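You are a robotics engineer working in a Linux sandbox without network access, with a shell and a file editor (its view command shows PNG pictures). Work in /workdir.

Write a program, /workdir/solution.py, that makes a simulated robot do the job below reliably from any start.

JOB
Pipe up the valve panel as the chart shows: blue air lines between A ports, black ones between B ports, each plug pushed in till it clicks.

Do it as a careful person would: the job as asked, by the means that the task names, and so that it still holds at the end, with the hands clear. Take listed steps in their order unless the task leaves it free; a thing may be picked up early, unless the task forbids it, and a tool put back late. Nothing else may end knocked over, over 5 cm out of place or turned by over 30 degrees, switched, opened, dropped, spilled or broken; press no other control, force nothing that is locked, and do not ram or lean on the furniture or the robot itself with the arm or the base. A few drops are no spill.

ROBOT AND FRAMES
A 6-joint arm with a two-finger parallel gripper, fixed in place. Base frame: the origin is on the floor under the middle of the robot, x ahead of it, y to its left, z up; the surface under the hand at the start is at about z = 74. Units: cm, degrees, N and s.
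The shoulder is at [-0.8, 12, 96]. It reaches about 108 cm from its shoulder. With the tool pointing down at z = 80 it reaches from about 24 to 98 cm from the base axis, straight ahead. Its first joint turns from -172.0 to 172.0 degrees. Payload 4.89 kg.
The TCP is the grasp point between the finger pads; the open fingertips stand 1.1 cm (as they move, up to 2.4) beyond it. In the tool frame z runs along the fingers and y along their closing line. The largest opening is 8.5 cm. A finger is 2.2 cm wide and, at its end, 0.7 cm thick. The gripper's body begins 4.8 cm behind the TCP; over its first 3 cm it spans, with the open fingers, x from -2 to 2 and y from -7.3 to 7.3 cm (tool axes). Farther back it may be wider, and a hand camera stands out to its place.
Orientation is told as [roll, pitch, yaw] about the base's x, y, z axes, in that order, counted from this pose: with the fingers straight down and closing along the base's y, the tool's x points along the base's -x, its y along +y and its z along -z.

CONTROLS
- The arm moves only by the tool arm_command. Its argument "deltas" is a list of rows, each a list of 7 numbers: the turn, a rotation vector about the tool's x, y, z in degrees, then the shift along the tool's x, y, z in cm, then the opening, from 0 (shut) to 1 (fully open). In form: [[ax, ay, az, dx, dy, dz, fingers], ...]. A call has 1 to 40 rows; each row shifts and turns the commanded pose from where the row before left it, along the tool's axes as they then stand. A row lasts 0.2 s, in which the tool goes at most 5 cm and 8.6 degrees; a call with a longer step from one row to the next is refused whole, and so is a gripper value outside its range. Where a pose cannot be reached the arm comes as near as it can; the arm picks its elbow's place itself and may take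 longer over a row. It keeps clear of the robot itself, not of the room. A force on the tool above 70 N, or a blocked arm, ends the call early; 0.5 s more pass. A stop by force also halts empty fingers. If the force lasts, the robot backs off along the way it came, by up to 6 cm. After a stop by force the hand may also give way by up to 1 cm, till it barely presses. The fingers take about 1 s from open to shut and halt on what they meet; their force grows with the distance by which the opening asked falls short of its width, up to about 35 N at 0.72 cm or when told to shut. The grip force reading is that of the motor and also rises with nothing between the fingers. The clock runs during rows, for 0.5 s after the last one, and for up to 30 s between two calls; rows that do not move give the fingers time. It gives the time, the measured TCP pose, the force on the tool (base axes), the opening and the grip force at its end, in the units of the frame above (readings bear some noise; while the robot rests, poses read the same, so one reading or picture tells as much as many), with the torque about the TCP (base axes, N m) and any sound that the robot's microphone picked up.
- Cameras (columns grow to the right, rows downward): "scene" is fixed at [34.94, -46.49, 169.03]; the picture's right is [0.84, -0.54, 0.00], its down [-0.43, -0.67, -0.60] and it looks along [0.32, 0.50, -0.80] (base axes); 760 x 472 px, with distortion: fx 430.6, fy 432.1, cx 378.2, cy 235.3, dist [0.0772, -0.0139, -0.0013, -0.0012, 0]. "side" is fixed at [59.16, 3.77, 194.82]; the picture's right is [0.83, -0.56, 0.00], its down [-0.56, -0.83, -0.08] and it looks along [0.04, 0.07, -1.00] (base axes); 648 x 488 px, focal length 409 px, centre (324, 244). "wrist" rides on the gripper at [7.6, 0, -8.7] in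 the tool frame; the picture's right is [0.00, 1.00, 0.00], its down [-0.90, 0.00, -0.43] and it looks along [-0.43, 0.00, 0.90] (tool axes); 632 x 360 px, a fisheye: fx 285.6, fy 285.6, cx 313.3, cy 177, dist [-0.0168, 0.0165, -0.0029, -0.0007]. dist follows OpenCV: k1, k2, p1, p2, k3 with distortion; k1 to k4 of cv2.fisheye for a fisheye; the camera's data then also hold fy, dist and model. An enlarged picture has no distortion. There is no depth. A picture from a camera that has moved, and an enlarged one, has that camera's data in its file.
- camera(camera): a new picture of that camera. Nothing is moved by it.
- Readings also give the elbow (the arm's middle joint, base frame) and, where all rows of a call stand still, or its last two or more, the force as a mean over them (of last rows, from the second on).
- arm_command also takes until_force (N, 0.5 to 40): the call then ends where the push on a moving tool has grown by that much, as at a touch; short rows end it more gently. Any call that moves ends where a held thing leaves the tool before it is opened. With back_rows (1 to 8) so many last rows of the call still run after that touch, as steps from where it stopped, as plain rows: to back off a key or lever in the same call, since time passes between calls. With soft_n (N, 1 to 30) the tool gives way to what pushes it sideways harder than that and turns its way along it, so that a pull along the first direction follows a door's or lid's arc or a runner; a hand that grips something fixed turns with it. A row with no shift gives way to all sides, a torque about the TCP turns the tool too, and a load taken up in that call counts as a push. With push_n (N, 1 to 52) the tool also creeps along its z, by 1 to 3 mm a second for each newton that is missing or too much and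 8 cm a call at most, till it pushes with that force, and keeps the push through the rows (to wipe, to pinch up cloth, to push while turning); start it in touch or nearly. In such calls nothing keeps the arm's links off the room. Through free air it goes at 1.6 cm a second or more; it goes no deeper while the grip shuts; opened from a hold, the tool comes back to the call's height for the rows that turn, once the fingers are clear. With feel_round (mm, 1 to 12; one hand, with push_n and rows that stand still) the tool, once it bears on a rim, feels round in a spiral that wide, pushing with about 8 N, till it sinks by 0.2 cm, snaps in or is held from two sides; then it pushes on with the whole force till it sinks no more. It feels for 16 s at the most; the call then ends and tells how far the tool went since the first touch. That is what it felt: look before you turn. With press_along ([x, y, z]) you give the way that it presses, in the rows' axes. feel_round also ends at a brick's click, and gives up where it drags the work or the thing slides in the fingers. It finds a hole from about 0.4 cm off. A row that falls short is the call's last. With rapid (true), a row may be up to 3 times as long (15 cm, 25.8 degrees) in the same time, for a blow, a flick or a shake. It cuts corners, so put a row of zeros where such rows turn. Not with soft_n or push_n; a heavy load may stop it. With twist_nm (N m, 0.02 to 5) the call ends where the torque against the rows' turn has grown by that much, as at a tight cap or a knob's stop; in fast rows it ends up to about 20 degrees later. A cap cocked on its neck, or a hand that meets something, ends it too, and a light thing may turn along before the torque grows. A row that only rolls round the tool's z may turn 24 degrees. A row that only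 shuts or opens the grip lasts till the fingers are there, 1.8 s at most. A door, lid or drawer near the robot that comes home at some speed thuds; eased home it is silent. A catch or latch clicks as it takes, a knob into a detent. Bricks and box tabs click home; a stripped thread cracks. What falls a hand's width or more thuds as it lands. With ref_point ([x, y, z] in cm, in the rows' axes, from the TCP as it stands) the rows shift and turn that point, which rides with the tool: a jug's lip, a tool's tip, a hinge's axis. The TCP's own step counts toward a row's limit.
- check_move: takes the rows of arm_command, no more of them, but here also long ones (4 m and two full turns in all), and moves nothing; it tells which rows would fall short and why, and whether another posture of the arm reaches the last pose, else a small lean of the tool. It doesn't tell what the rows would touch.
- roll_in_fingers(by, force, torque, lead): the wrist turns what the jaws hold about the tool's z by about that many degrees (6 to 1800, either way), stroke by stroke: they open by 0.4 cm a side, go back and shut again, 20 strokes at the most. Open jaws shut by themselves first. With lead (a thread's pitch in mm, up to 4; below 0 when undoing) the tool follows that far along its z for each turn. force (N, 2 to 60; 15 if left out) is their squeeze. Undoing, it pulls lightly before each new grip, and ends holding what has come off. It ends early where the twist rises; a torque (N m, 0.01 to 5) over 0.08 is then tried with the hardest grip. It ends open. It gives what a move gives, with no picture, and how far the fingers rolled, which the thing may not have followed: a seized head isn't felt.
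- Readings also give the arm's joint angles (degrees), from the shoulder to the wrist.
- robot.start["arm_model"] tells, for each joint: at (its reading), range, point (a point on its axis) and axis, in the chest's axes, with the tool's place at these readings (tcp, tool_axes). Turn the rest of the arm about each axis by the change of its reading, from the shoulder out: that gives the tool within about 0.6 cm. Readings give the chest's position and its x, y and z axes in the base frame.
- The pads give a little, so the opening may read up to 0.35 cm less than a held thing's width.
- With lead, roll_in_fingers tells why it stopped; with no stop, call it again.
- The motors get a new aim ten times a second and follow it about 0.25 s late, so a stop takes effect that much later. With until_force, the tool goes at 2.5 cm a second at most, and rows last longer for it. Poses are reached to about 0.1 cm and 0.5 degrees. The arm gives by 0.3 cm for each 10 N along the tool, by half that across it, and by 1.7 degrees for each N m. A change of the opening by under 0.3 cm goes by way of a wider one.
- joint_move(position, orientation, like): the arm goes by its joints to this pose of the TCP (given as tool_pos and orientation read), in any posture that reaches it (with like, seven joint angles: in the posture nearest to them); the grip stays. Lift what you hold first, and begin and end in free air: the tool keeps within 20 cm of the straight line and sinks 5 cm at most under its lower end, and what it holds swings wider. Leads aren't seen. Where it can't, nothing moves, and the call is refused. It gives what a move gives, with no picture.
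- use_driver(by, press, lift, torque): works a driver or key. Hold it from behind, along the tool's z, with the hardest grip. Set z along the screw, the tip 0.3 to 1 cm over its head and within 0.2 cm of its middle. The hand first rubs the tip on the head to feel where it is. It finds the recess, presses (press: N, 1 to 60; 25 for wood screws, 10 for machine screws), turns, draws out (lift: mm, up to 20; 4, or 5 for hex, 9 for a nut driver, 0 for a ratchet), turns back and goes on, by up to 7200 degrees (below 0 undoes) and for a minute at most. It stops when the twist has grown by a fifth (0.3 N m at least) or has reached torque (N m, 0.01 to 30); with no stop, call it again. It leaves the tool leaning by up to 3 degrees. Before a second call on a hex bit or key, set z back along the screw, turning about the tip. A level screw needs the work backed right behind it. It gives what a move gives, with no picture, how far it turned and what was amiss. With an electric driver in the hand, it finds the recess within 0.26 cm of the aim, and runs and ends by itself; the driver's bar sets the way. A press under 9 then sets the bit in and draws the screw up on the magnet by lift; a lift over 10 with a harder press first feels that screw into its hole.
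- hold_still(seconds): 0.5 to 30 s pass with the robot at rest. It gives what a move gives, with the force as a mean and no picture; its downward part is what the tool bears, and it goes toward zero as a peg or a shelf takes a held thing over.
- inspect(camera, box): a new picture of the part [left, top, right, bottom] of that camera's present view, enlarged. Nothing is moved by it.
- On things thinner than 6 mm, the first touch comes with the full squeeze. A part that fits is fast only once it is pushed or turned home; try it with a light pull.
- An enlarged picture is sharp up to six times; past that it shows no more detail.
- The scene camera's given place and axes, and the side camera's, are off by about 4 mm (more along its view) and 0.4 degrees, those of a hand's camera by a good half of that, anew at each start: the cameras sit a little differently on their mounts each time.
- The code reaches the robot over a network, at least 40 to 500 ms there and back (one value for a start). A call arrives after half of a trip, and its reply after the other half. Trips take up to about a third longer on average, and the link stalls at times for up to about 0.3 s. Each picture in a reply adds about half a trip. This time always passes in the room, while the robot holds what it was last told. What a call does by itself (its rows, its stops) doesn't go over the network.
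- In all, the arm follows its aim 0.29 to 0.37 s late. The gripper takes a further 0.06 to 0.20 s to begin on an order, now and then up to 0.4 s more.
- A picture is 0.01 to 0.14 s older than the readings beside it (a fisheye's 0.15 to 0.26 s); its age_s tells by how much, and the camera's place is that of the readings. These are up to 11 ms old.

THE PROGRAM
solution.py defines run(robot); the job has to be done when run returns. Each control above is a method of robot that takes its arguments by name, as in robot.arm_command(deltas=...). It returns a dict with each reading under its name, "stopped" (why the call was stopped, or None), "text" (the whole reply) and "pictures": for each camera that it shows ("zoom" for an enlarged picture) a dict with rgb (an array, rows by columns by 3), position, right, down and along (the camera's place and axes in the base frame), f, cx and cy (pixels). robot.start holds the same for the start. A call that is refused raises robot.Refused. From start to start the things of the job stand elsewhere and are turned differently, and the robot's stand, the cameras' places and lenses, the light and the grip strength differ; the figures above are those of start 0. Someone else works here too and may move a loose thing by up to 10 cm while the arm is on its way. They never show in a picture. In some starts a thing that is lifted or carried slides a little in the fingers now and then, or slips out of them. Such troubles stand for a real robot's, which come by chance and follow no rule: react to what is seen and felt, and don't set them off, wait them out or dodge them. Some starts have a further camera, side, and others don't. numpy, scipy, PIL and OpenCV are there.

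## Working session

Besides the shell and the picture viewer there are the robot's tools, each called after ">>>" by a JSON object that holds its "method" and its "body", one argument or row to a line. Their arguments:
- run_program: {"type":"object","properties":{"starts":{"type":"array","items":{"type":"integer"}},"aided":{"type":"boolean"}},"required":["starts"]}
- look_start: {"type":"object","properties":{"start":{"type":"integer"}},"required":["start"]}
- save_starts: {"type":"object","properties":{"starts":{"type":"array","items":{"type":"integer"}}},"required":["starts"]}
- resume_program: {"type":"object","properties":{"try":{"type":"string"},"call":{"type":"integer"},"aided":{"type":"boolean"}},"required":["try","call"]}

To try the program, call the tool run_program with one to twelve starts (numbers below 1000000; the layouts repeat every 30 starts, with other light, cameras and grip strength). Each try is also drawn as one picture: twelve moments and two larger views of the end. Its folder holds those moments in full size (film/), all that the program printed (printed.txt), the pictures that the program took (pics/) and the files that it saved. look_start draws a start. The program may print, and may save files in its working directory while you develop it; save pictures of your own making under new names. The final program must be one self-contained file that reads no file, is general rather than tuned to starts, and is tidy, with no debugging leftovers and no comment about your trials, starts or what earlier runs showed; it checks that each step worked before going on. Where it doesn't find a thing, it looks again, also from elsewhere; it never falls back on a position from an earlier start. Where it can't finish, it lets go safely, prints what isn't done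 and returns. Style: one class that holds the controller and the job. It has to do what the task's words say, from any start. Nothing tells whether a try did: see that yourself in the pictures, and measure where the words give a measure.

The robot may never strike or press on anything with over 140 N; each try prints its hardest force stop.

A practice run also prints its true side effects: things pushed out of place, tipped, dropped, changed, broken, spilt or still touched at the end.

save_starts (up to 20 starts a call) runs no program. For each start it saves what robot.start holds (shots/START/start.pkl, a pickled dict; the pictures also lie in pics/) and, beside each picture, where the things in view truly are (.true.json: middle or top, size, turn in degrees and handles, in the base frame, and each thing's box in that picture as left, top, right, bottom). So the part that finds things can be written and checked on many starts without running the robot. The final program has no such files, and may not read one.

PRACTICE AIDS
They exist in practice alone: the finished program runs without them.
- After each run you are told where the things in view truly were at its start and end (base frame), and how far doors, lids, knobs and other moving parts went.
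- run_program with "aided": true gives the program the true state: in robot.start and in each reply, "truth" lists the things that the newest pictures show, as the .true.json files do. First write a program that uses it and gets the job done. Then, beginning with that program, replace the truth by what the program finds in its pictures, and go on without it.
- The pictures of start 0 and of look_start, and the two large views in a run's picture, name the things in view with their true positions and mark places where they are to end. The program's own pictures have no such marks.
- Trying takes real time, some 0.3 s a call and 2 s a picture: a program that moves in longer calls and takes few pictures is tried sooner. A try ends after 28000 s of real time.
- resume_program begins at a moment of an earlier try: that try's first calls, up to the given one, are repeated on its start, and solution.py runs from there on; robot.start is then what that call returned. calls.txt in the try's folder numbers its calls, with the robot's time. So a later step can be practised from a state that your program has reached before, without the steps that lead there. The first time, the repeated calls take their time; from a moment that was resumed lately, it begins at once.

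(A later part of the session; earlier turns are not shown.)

View /workdir/tmp/ends_b_0.png

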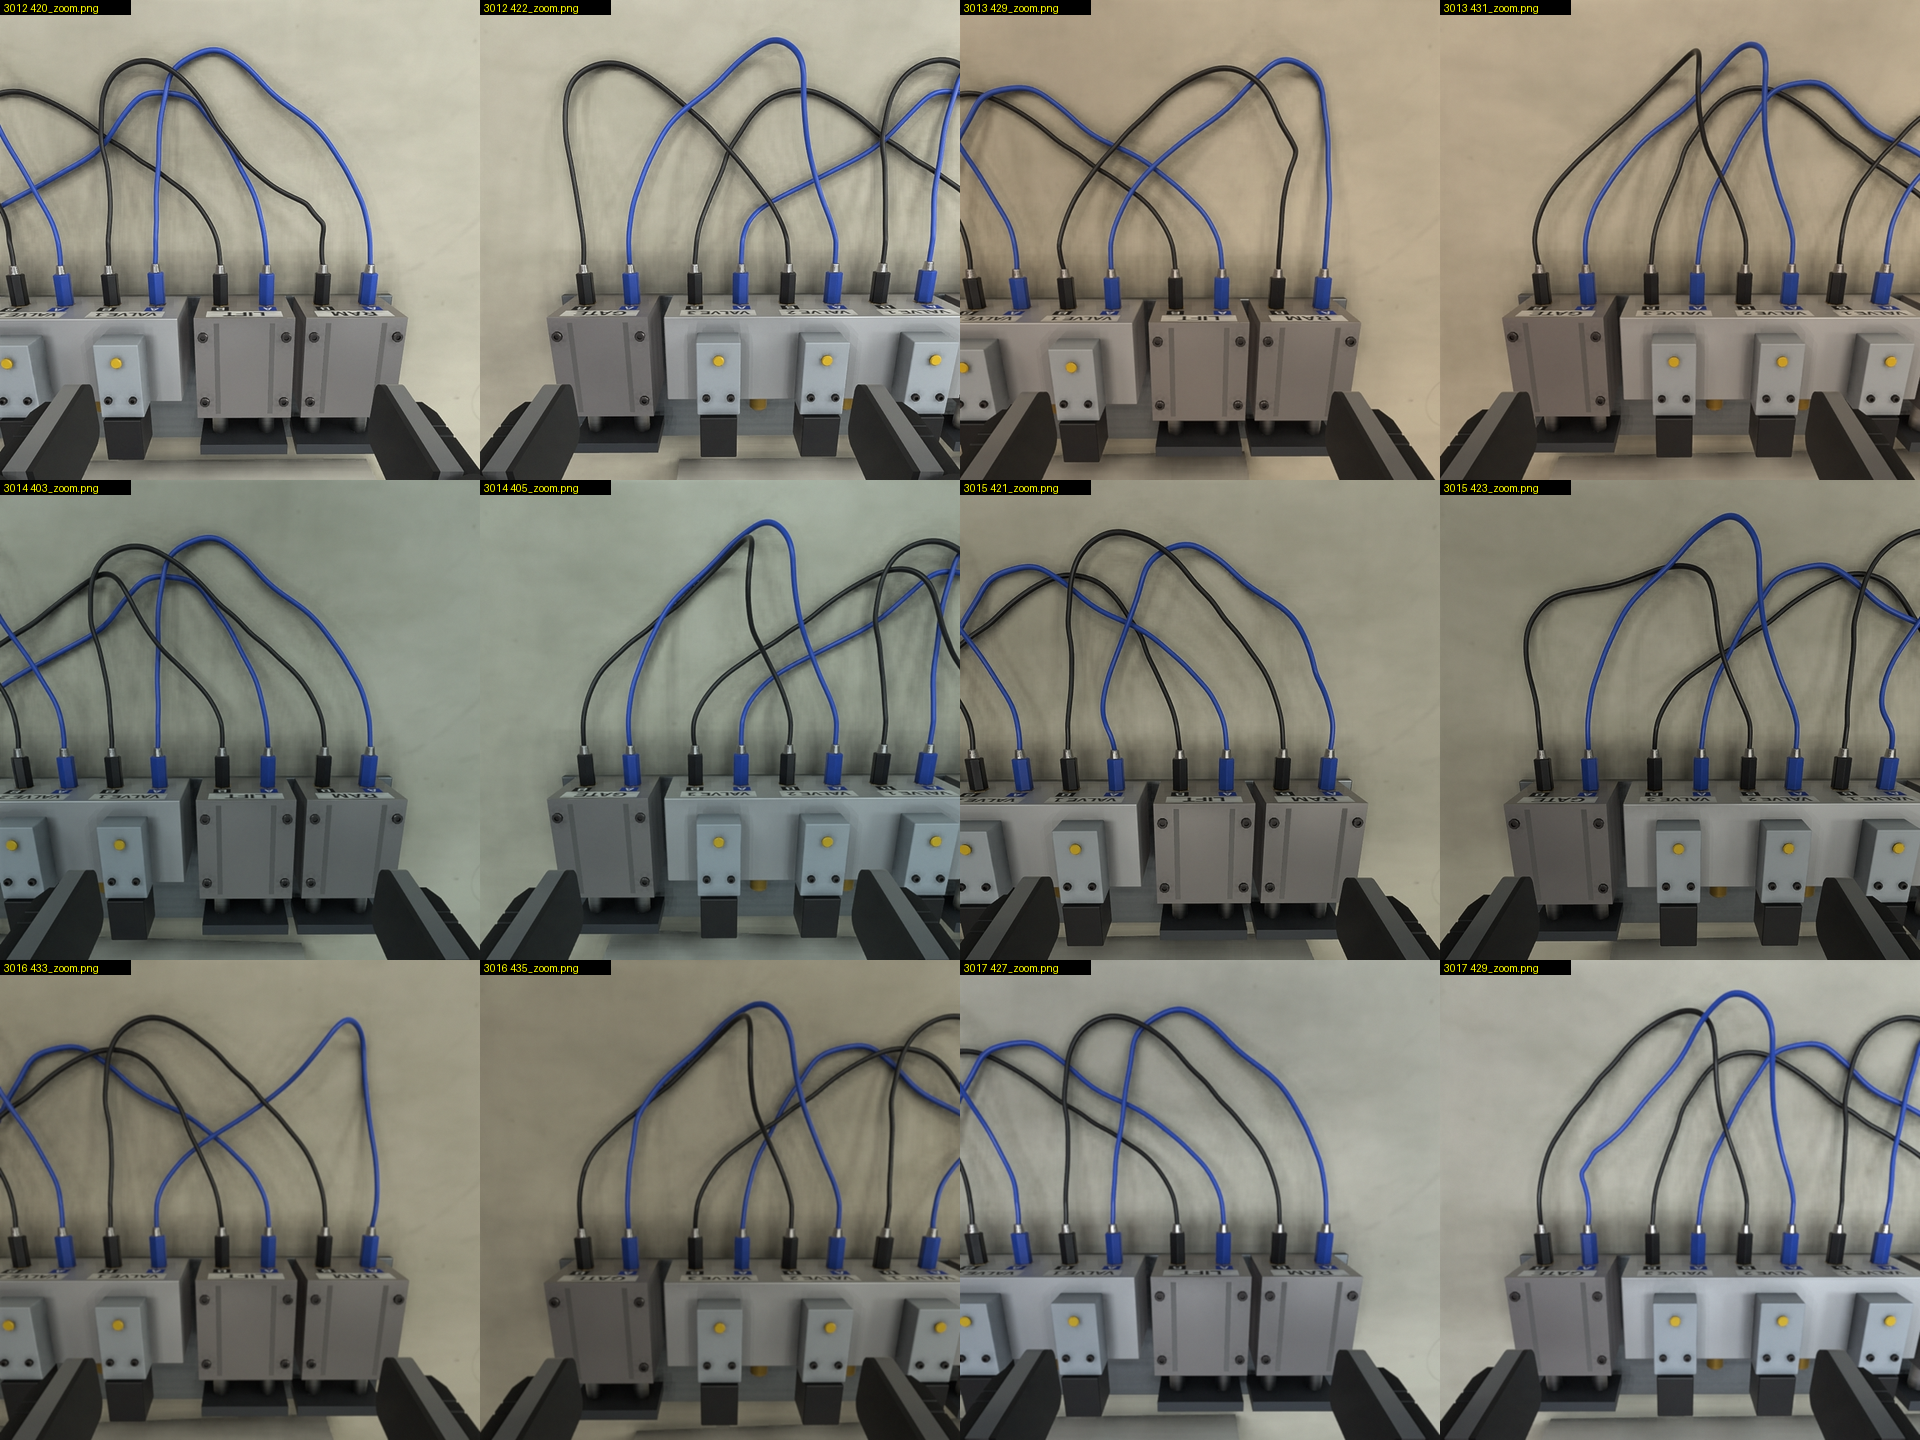

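View /workdir/tmp/ends_b_1.png

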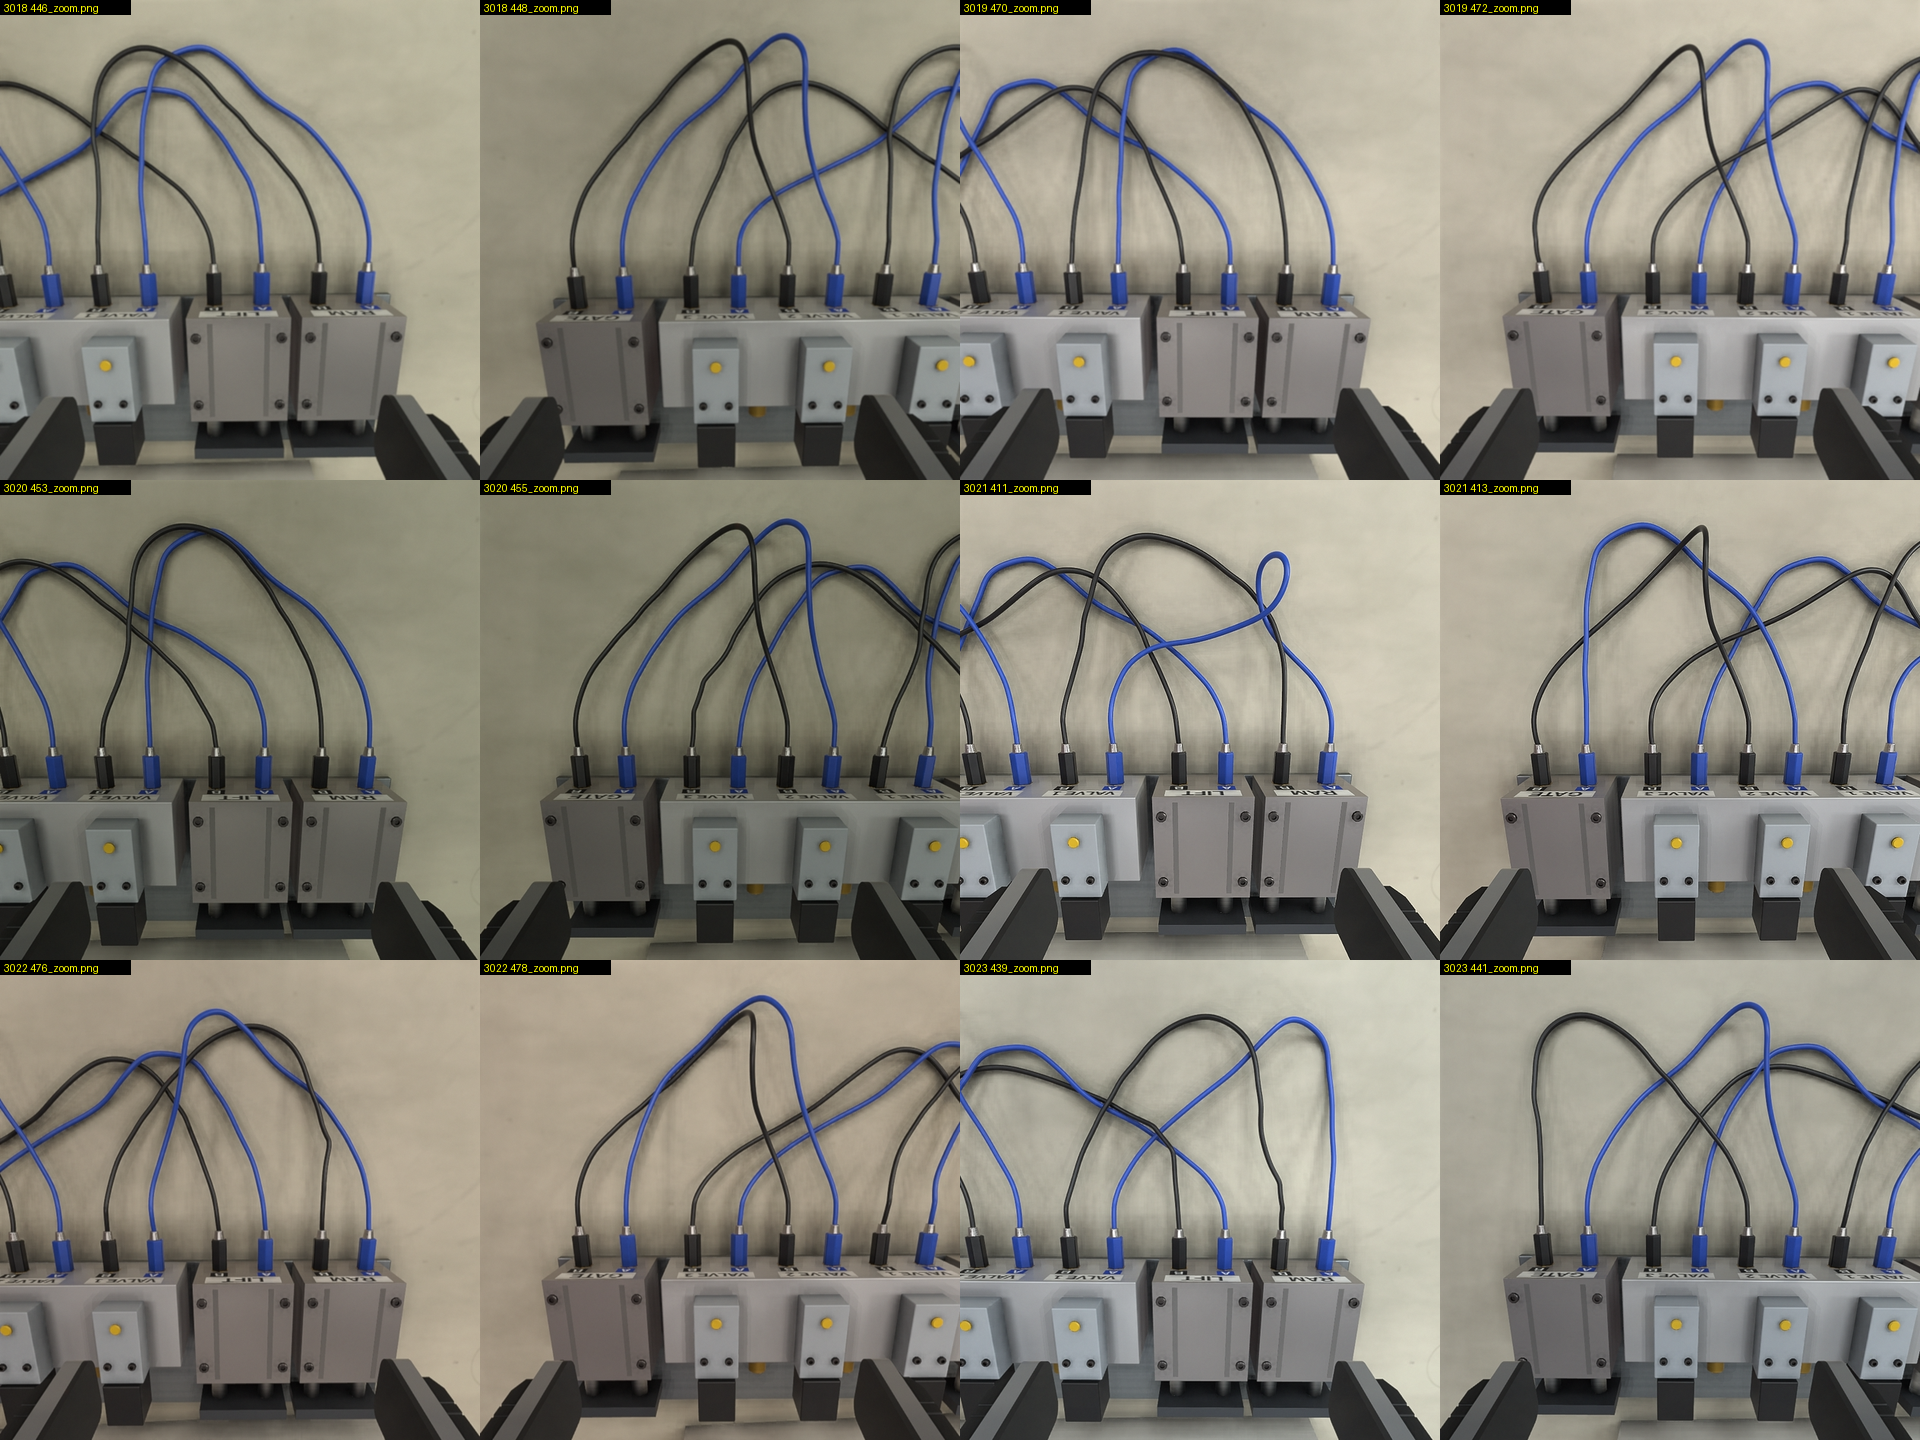

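View /workdir/tmp/ends_b_2.png

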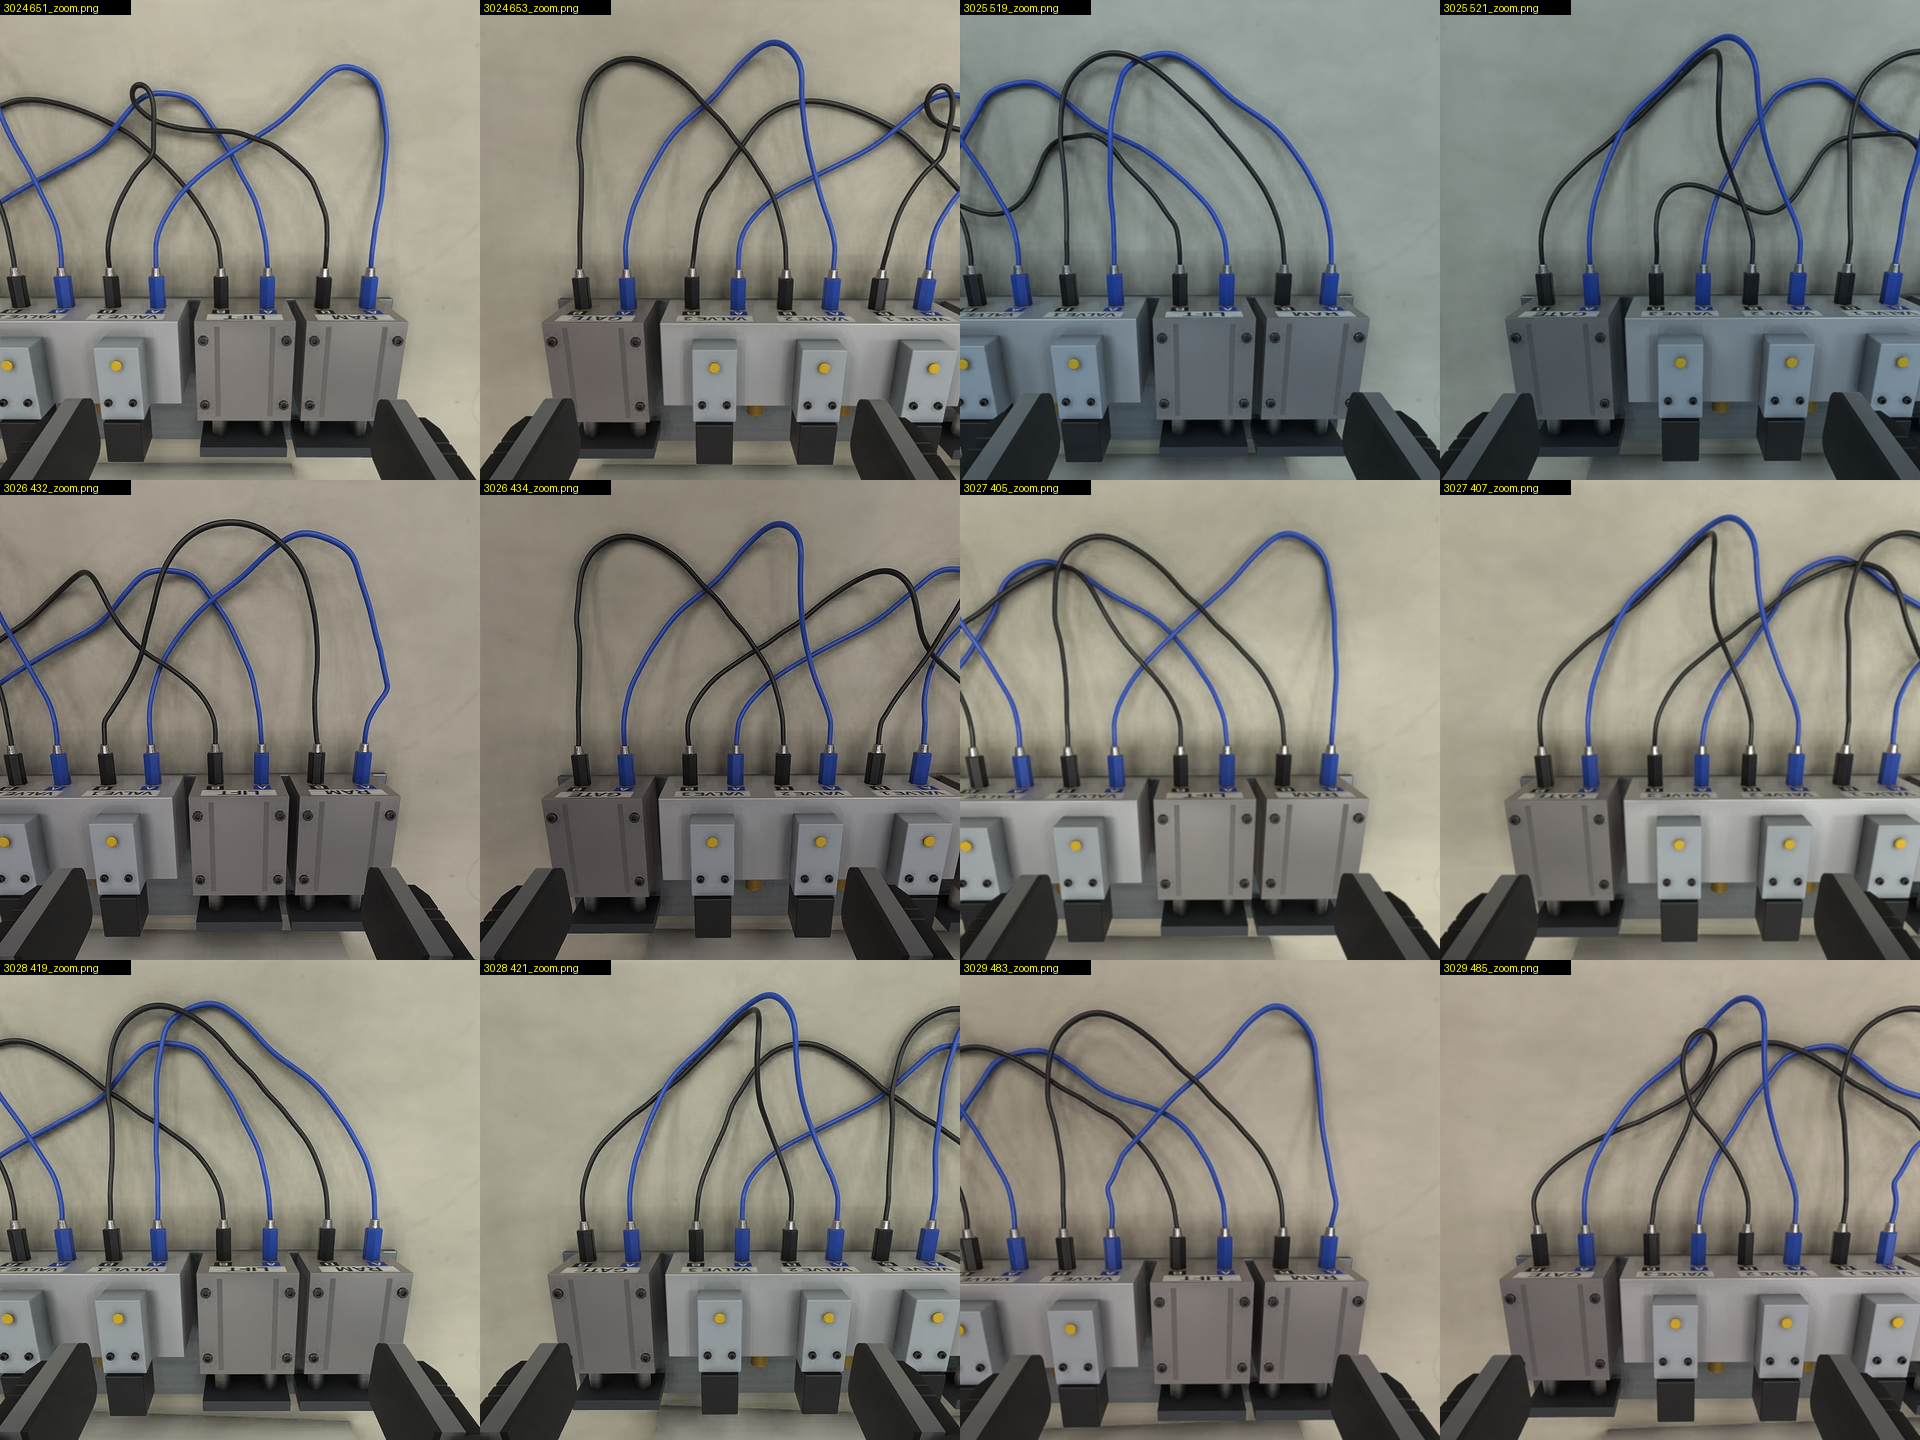

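View /workdir/runs/028_start3029/film.png

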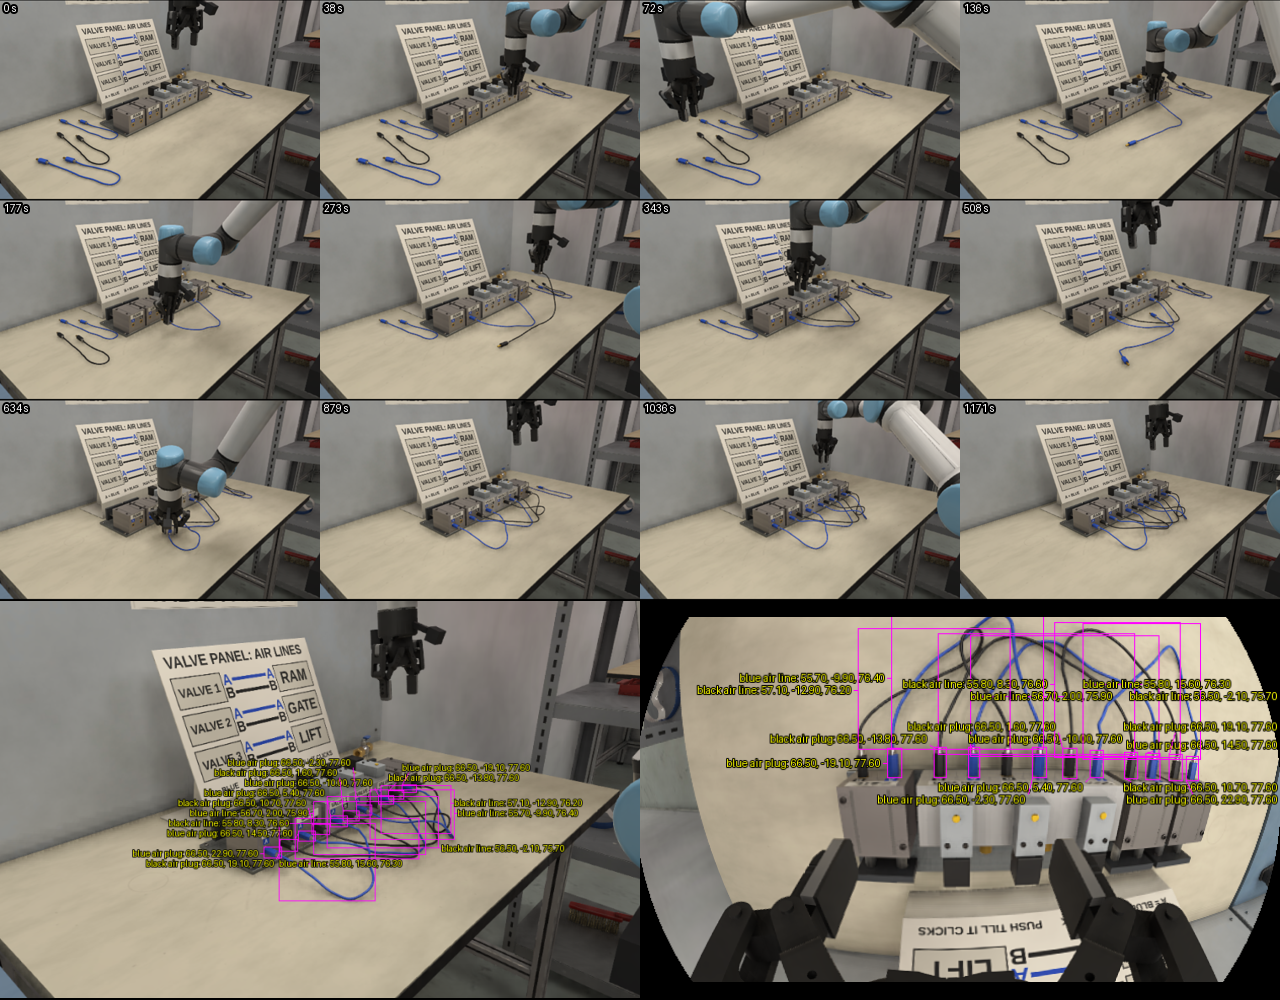

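```bash
cd /workdir && for d in runs/026_* runs/027_* runs/028_*; do cmp -s $d/solution.py solution.py || echo "differs $d"; done; grep -H -v "^All six" runs/02[678]_*/printed.txt; echo; grep -l "^All six" runs/02[678]_*/printed.txt | wc -l; echo; grep -n "open(\|imread\|imwrite\|pickle\|np.load\|truth" solution.py; grep -n "^class \|^def \|^import\|^from" solution.py; echo; sed -n 1,60p solution.py; grep -n -i "chart" solution.py; grep -n "Setback\|except " solution.py
```

```text
runs/026_start3002/printed.txt:Setback: a hose was not caught cleanly.
runs/026_start3006/printed.txt:Setback: something lay in the fingers' way to a hose.
runs/027_start3022/printed.txt:Setback: a move ended early (stopped in row 1: the held thing left the tool; the commanded pose is now the measured one).
runs/028_start3024/printed.txt:Setback: something lay in the fingers' way to a hose.
runs/028_start3024/printed.txt:Setback: something lay in the fingers' way to a hose.
runs/028_start3025/printed.txt:Setback: a plug no longer lies where it was seen.
runs/028_start3025/printed.txt:Setback: something lay in the fingers' way to a hose.

30

7:from types import SimpleNamespace
9:import cv2
10:import numpy as np
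11:from scipy import ndimage
12:from scipy.optimize import least_squares, linear_sum_assignment
13:from scipy.spatial import cKDTree
14:from scipy.spatial.transform import Rotation
63:def attitude(yaw, pitch=0.0):
68:def heading(angle):
72:def wrapped(angle):
76:def project(view, points):
87:def rays(view, pixels):
98:def on_plane(view, pixels, axis, value):
104:def sample(view, points):
110:def grid(centre, across, down, width, height, step):
117:def blueness(rgb):
123:def ramp(value, zero, one):
127:def lifted(pose, height):
131:def resampled(points, step):
138:def corners(box):
142:def box_distance(points, boxes):
148:class Piper:
1241:def run(robot):

"""Pipes up the valve panel: finds it, reads the chart, then plugs in line after line.

All planning is done in the panel's frame: the origin lies on the floor under the middle of the
row of ports, x points into the panel, y to the left and z up. Lengths are in cm, angles in degrees.
A hand pose is (x, y, z, yaw, pitch); at pitch 0 the fingers point down, below 0 they lean ahead.
"""
from types import SimpleNamespace

import cv2
import numpy as np
from scipy import ndimage
from scipy.optimize import least_squares, linear_sum_assignment
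from scipy.spatial import cKDTree
from scipy.spatial.transform import Rotation

BENCH = 74.0
FINGERS_DOWN = np.diag([-1.0, 1.0, -1.0])
MOST_STEPS = 80    # the job takes 14 if nothing goes wrong

# The panel: six blocks, each with an A port and, to its right, a B port.
PORT_Y = np.array([22.9, 19.1, 14.5, 10.7, 5.4, 1.6, -2.3, -6.1, -10.0, -13.8, -19.1, -22.9])
PORT_Z = BENCH + 3.55
LETTER_Z = BENCH + 5.17
NAME_Z = BENCH + 6.62
PORTS = np.array([(0.0, y, PORT_Z) for y in PORT_Y])

# What stands on the bench, as boxes (lowest corner, highest corner).
PANEL = np.array([[(0.0, -26.3, 0.0), (15.2, 26.3, 0.9)], [(0.0, -24.9, 0.0), (12.6, 24.9, 7.8)],
                  [(1.1, -13.8, 0.0), (10.6, 5.5, 10.6)]]) + (0.0, 0.0, BENCH)
CHART = np.array([[(16.3, -21.6, 0.0), (34.0, 21.6, 0.3)], [(16.3, -21.6, 0.0), (20.5, 21.6, 10.0)]]
                 + [[(16.3 + 1.4 * i, -21.6, 6.5 + 3.5 * i), (21.0 + 1.4 * i, 21.6, 10.0 + 3.5 * i)]
                    for i in range(1, 8)]) + (0.0, 0.0, BENCH)
WALL = np.array([[(36.0, -90.0, 0.0), (60.0, 90.0, 200.0)]])
SEATED_PLUG = np.array([(-3.6, -0.7, -0.7), (0.0, 0.7, 0.7)])
CHART_MIDDLE, CHART_DOWN = np.array([23.3, 0.0, BENCH + 20.5]), np.array([-0.371, 0.0, -0.929])
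BENCH_CORNERS = np.array([(-33.0, -59.0), (35.0, 59.0)])

# The arm and the hand.
UPPER_ARM, FOREARM, WRIST_SIDE, WRIST_LINK, HAND_LENGTH = 42.5, 39.2, 13.3, 10.0, 24.2
SHOULDER_LIMIT = (20, 45, 70, 105), (-24, -13.5, -13, -2)    # by the first joint, to miss the stand
WIDE, OPEN, NARROW = 8.5, 2.7, 1.8
SURVEY_BOX, CLOSE_BOX, HOLD_BOX = (180, 0, 450, 260), (200, 0, 430, 200), (240, 160, 390, 310)

# The air lines.
BLUE, BLACK, BRASS, SEEN, GLOW = range(5)    # the two colours, and the other layers of a plan
HOSE_LENGTH, PLUG_HALF, PIN_LENGTH = 39.3, 2.3, 1.2
LINE_LENGTH = HOSE_LENGTH + 2 * PLUG_HALF    # hanging from one plug
COLLAR_OUT = 2.62                            # from a port to the collar of a plug that is home
PLUG_Z = BENCH + 0.6                         # its axis, when it lies on the bench
TOUCH_Z = BENCH + 2.42                       # the TCP, when the nearly shut fingers touch the bench
GRIP_BEHIND, GRIP_Z = 0.7, TOUCH_Z + 0.12    # the TCP behind the plug's middle, and its height
HELD_MIDDLE = np.array([-GRIP_BEHIND, 0.0, GRIP_Z - PLUG_Z])    # of a plug in the fingers, in the tool frame
HELD_TIP = HELD_MIDDLE - (PLUG_HALF, 0.0, 0.0)
PIN_SHOWS, PIN_ENDS, PIN_GAIN = 0.84, 2.42, 32.0    # a level pin as the hand camera sees it; degrees of tilt per cm
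HANGS_BEHIND = 5.3                           # a line held by its plug, behind the TCP
SWING_ROWS = 6                               # one swing of a hanging line

# Places on the bench to look at.
LEFT_SIDE = np.array([(15, 40), (-13, 44), (-16, 17)])
WHOLE_BENCH = [(x, side * y) for side in (1, -1) for x, y in ((22, 32), (8, 50), (-2, 32), (-20, 44), (-18, 12))]
1:"""Pipes up the valve panel: finds it, reads the chart, then plugs in line after line.
30:CHART = np.array([[(16.3, -21.6, 0.0), (34.0, 21.6, 0.3)], [(16.3, -21.6, 0.0), (20.5, 21.6, 10.0)]]
35:CHART_MIDDLE, CHART_DOWN = np.array([23.3, 0.0, BENCH + 20.5]), np.array([-0.371, 0.0, -0.929])
161:        self.fixtures = np.concatenate([PANEL, CHART * (1, 1.4, 1)])    # wide till the chart is found
311:        """Poses with others between them that lead over the panel, round the chart and round the stand."""
506:    # ---------------------------------------------------------------- reading the chart
522:    def chart_rows(self, view, names):
523:        """Where the chart's middle is and which two blocks each of its rows names, or None."""
524:        sheet = grid(CHART_MIDDLE, (0, -1, 0), CHART_DOWN, 50, 28, 0.1)
534:            words += [self.word(view, grid(bar.mean(0) + side * 13.5 * across + 1.3 * CHART_DOWN,
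535:                                           across, CHART_DOWN, 11.6, 4.6, 0.04)) for side in (-1, 1)]
542:    def read_chart(self, names):
543:        """Takes from the chart which ports are to be joined, and notes where it stands."""
546:            found = self.chart_rows(self.look((133, 0, 493, 240)), names)
548:                self.fixtures = np.concatenate([PANEL, CHART + (0, found[0], 0)])
552:        raise RuntimeError("the chart could not be read")
1200:            self.read_chart(self.calibrate())
1216:            print("Not done: no line is plugged in, since the panel or its chart could not be made out.")
1232:                    print("All six air lines are plugged in as the chart shows.")
1213:        except (RuntimeError, self.robot.Refused):
1234:            except (RuntimeError, ValueError, self.robot.Refused) as trouble:
1235:                print(f"Setback: {trouble}.")
```

```bash
cd /workdir && grep -n "    def " solution.py | awk -F'def ' '{print $1 $2}' | cut -c1-70 | paste - - | column -t -s$'\t' | cut -c1-170; tail -120 solution.py
```

```text
        """Takes a loose line and plugs one end in; the middle ports first, while the bench before them is free."""
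        line, plug, hold = self.choose_line()
        self.side = 1 if line.plugs[0].at[1] > 0 else -1
        if plug is None:
            self.fetch(line, hold)
            return
        pair = min((pair for pair in self.pairs if pair[0] % 2 == line.colour and self.plugged.isdisjoint(pair)),
                   key=lambda pair: abs(PORT_Y[list(pair)].mean() - 3 * self.side))
        self.survey([(-18, PORT_Y[list(pair)].mean() - 19 * self.side)], self.plan.views)
        options = []
        for side, port in ((1, pair[1]), (-1, pair[0])):
            cost, spot = self.landing(line, side, port)
            options.append((cost + 2 * (side != self.side), side, port, spot))
        _, side, port, spot = min(options, key=lambda option: option[0])
        self.pick(plug)
        self.lay_out(line, spot, side, LINE_LENGTH, 0.5)
        self.insert(port)

    def free_end(self, port, side):
        """The line that sits in a port, with its loose plug if that can be found."""
        near = [(-15, PORT_Y[port] + side * out) for out in (6, 34)]
        far = [spot for spot in WHOLE_BENCH if np.linalg.norm(np.subtract(spot, near[0])) > 20]
        rear, ways = PORTS[port] - (3.5, 0, 0), []
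        for spots in (near, near[:1] + far):
            self.survey(spots)
            view = min(self.plan.views, key=lambda view: np.linalg.norm(view.eye[:2] - rear[:2]))
            start = np.r_[on_plane(view, project(view, rear), 2, BENCH + 0.5)[:2], 180.0]
            plugs = [plug for plug in self.plan.plugs
                     if plug.colour == port % 2 and np.linalg.norm(plug.at - rear[:2]) < LINE_LENGTH]
            way, plug = self.trace(port % 2, start, plugs)
            if plug is not None:
                return SimpleNamespace(colour=port % 2, way=way, plugs=[plug])
            ways.append(way)
        return self.spliced(port % 2, max(ways, key=len))

    def finish_line(self, first, second):
        """Plugs the free end of the line that sits in first into second."""
        side = np.sign(PORT_Y[second] - PORT_Y[first])
        line = self.free_end(first, side)
        by_plug = self.plug_cost(line.plugs[0]) if line.plugs else np.inf
        self.in_doubt |= not line.plugs
        hold = self.hose_grasp(line, lambda along: max(32 - along, 0) / 2 if along > 13 else np.inf)
        if hold.cost + 9 < by_plug:
            self.draw_in(line, first, side, hold)
            return
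        if np.isinf(by_plug):
            raise RuntimeError("the free end of a line can't be reached")
        self.pick(line.plugs[0])
        here = self.pose()
        inward = 0.9 * here[:2] + 0.1 * PORTS[first, :2]
        self.move(lifted(here, 3), self.eased([*inward, BENCH + 12, *here[3:]]), speed=2.5)
        self.insert(second)

    def half_fitted(self):
        """The ports of the line that has one end in, the fitted one first; or None."""
        return next((sorted(pair, key=lambda port: port not in self.plugged) for pair in self.pairs
                     if len(self.plugged.intersection(pair)) == 1), None)

    def undone(self):
        return [pair for pair in self.pairs if not self.plugged.issuperset(pair)]

    def recover(self):
        """After a setback: brings the hand into free air and lays down what it holds."""
        here = self.pose()
        outward = (here[:3] - self.hub())[:2] / np.linalg.norm((here[:3] - self.hub())[:2])
        rise = np.clip(BENCH + 14 - here[2], 0, 10)
        ways = [here + (*(out * outward), rise, 0, 0) for out in (0, 6, -6, 12)]
        self.move(max(ways, key=lambda pose: min(self.clearance(pose), 3)), speed=2.0, until_force=20)
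        if self.opening == 0 and self.reading["gripper_width"] > 0.1:
            self.put_down()
        elif self.opening == 0:
            self.let_go()

    def step(self):
        """Does the next part of the job. True once all is seen to be done."""
        if not self.pairs:
            self.find_panel()
            self.read_chart(self.calibrate())
        elif self.in_doubt or not self.undone():
            return self.check_ports() and not self.undone()
        elif self.half_fitted():
            self.finish_line(*self.half_fitted())
        else:
            self.start_line()
        return False

    def give_up(self):
        """Leaves the hand empty and clear, and tells what isn't done."""
        try:
            self.recover()
        except (RuntimeError, self.robot.Refused):
            self.robot.arm_command(deltas=[[0.0] * 6 + [OPEN / WIDE]])
        if not self.pairs:
            print("Not done: no line is plugged in, since the panel or its chart could not be made out.")
        for first, second in self.undone():
            print(f"Not done: the line between the {'AB'[first % 2]} ports of blocks {first // 2 + 1} and "
                  f"{second // 2 + 1} from the left.")
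        if self.pairs and not self.undone():
            print("Not done: a plug could not be confirmed to be home.")

    def work(self):
        """Goes on step by step, over setbacks, till the job is done or the steps have run out."""
        troubled = False
        for _ in range(MOST_STEPS):
            try:
                if troubled:
                    troubled = False
                    self.recover()
                if self.step():
                    print("All six air lines are plugged in as the chart shows.")
                    return
            except (RuntimeError, ValueError, self.robot.Refused) as trouble:
                print(f"Setback: {trouble}.")
                troubled = self.in_doubt = True
                self.setbacks += 1
        self.give_up()


def run(robot):
    Piper(robot).work()bash: column: command not found
```

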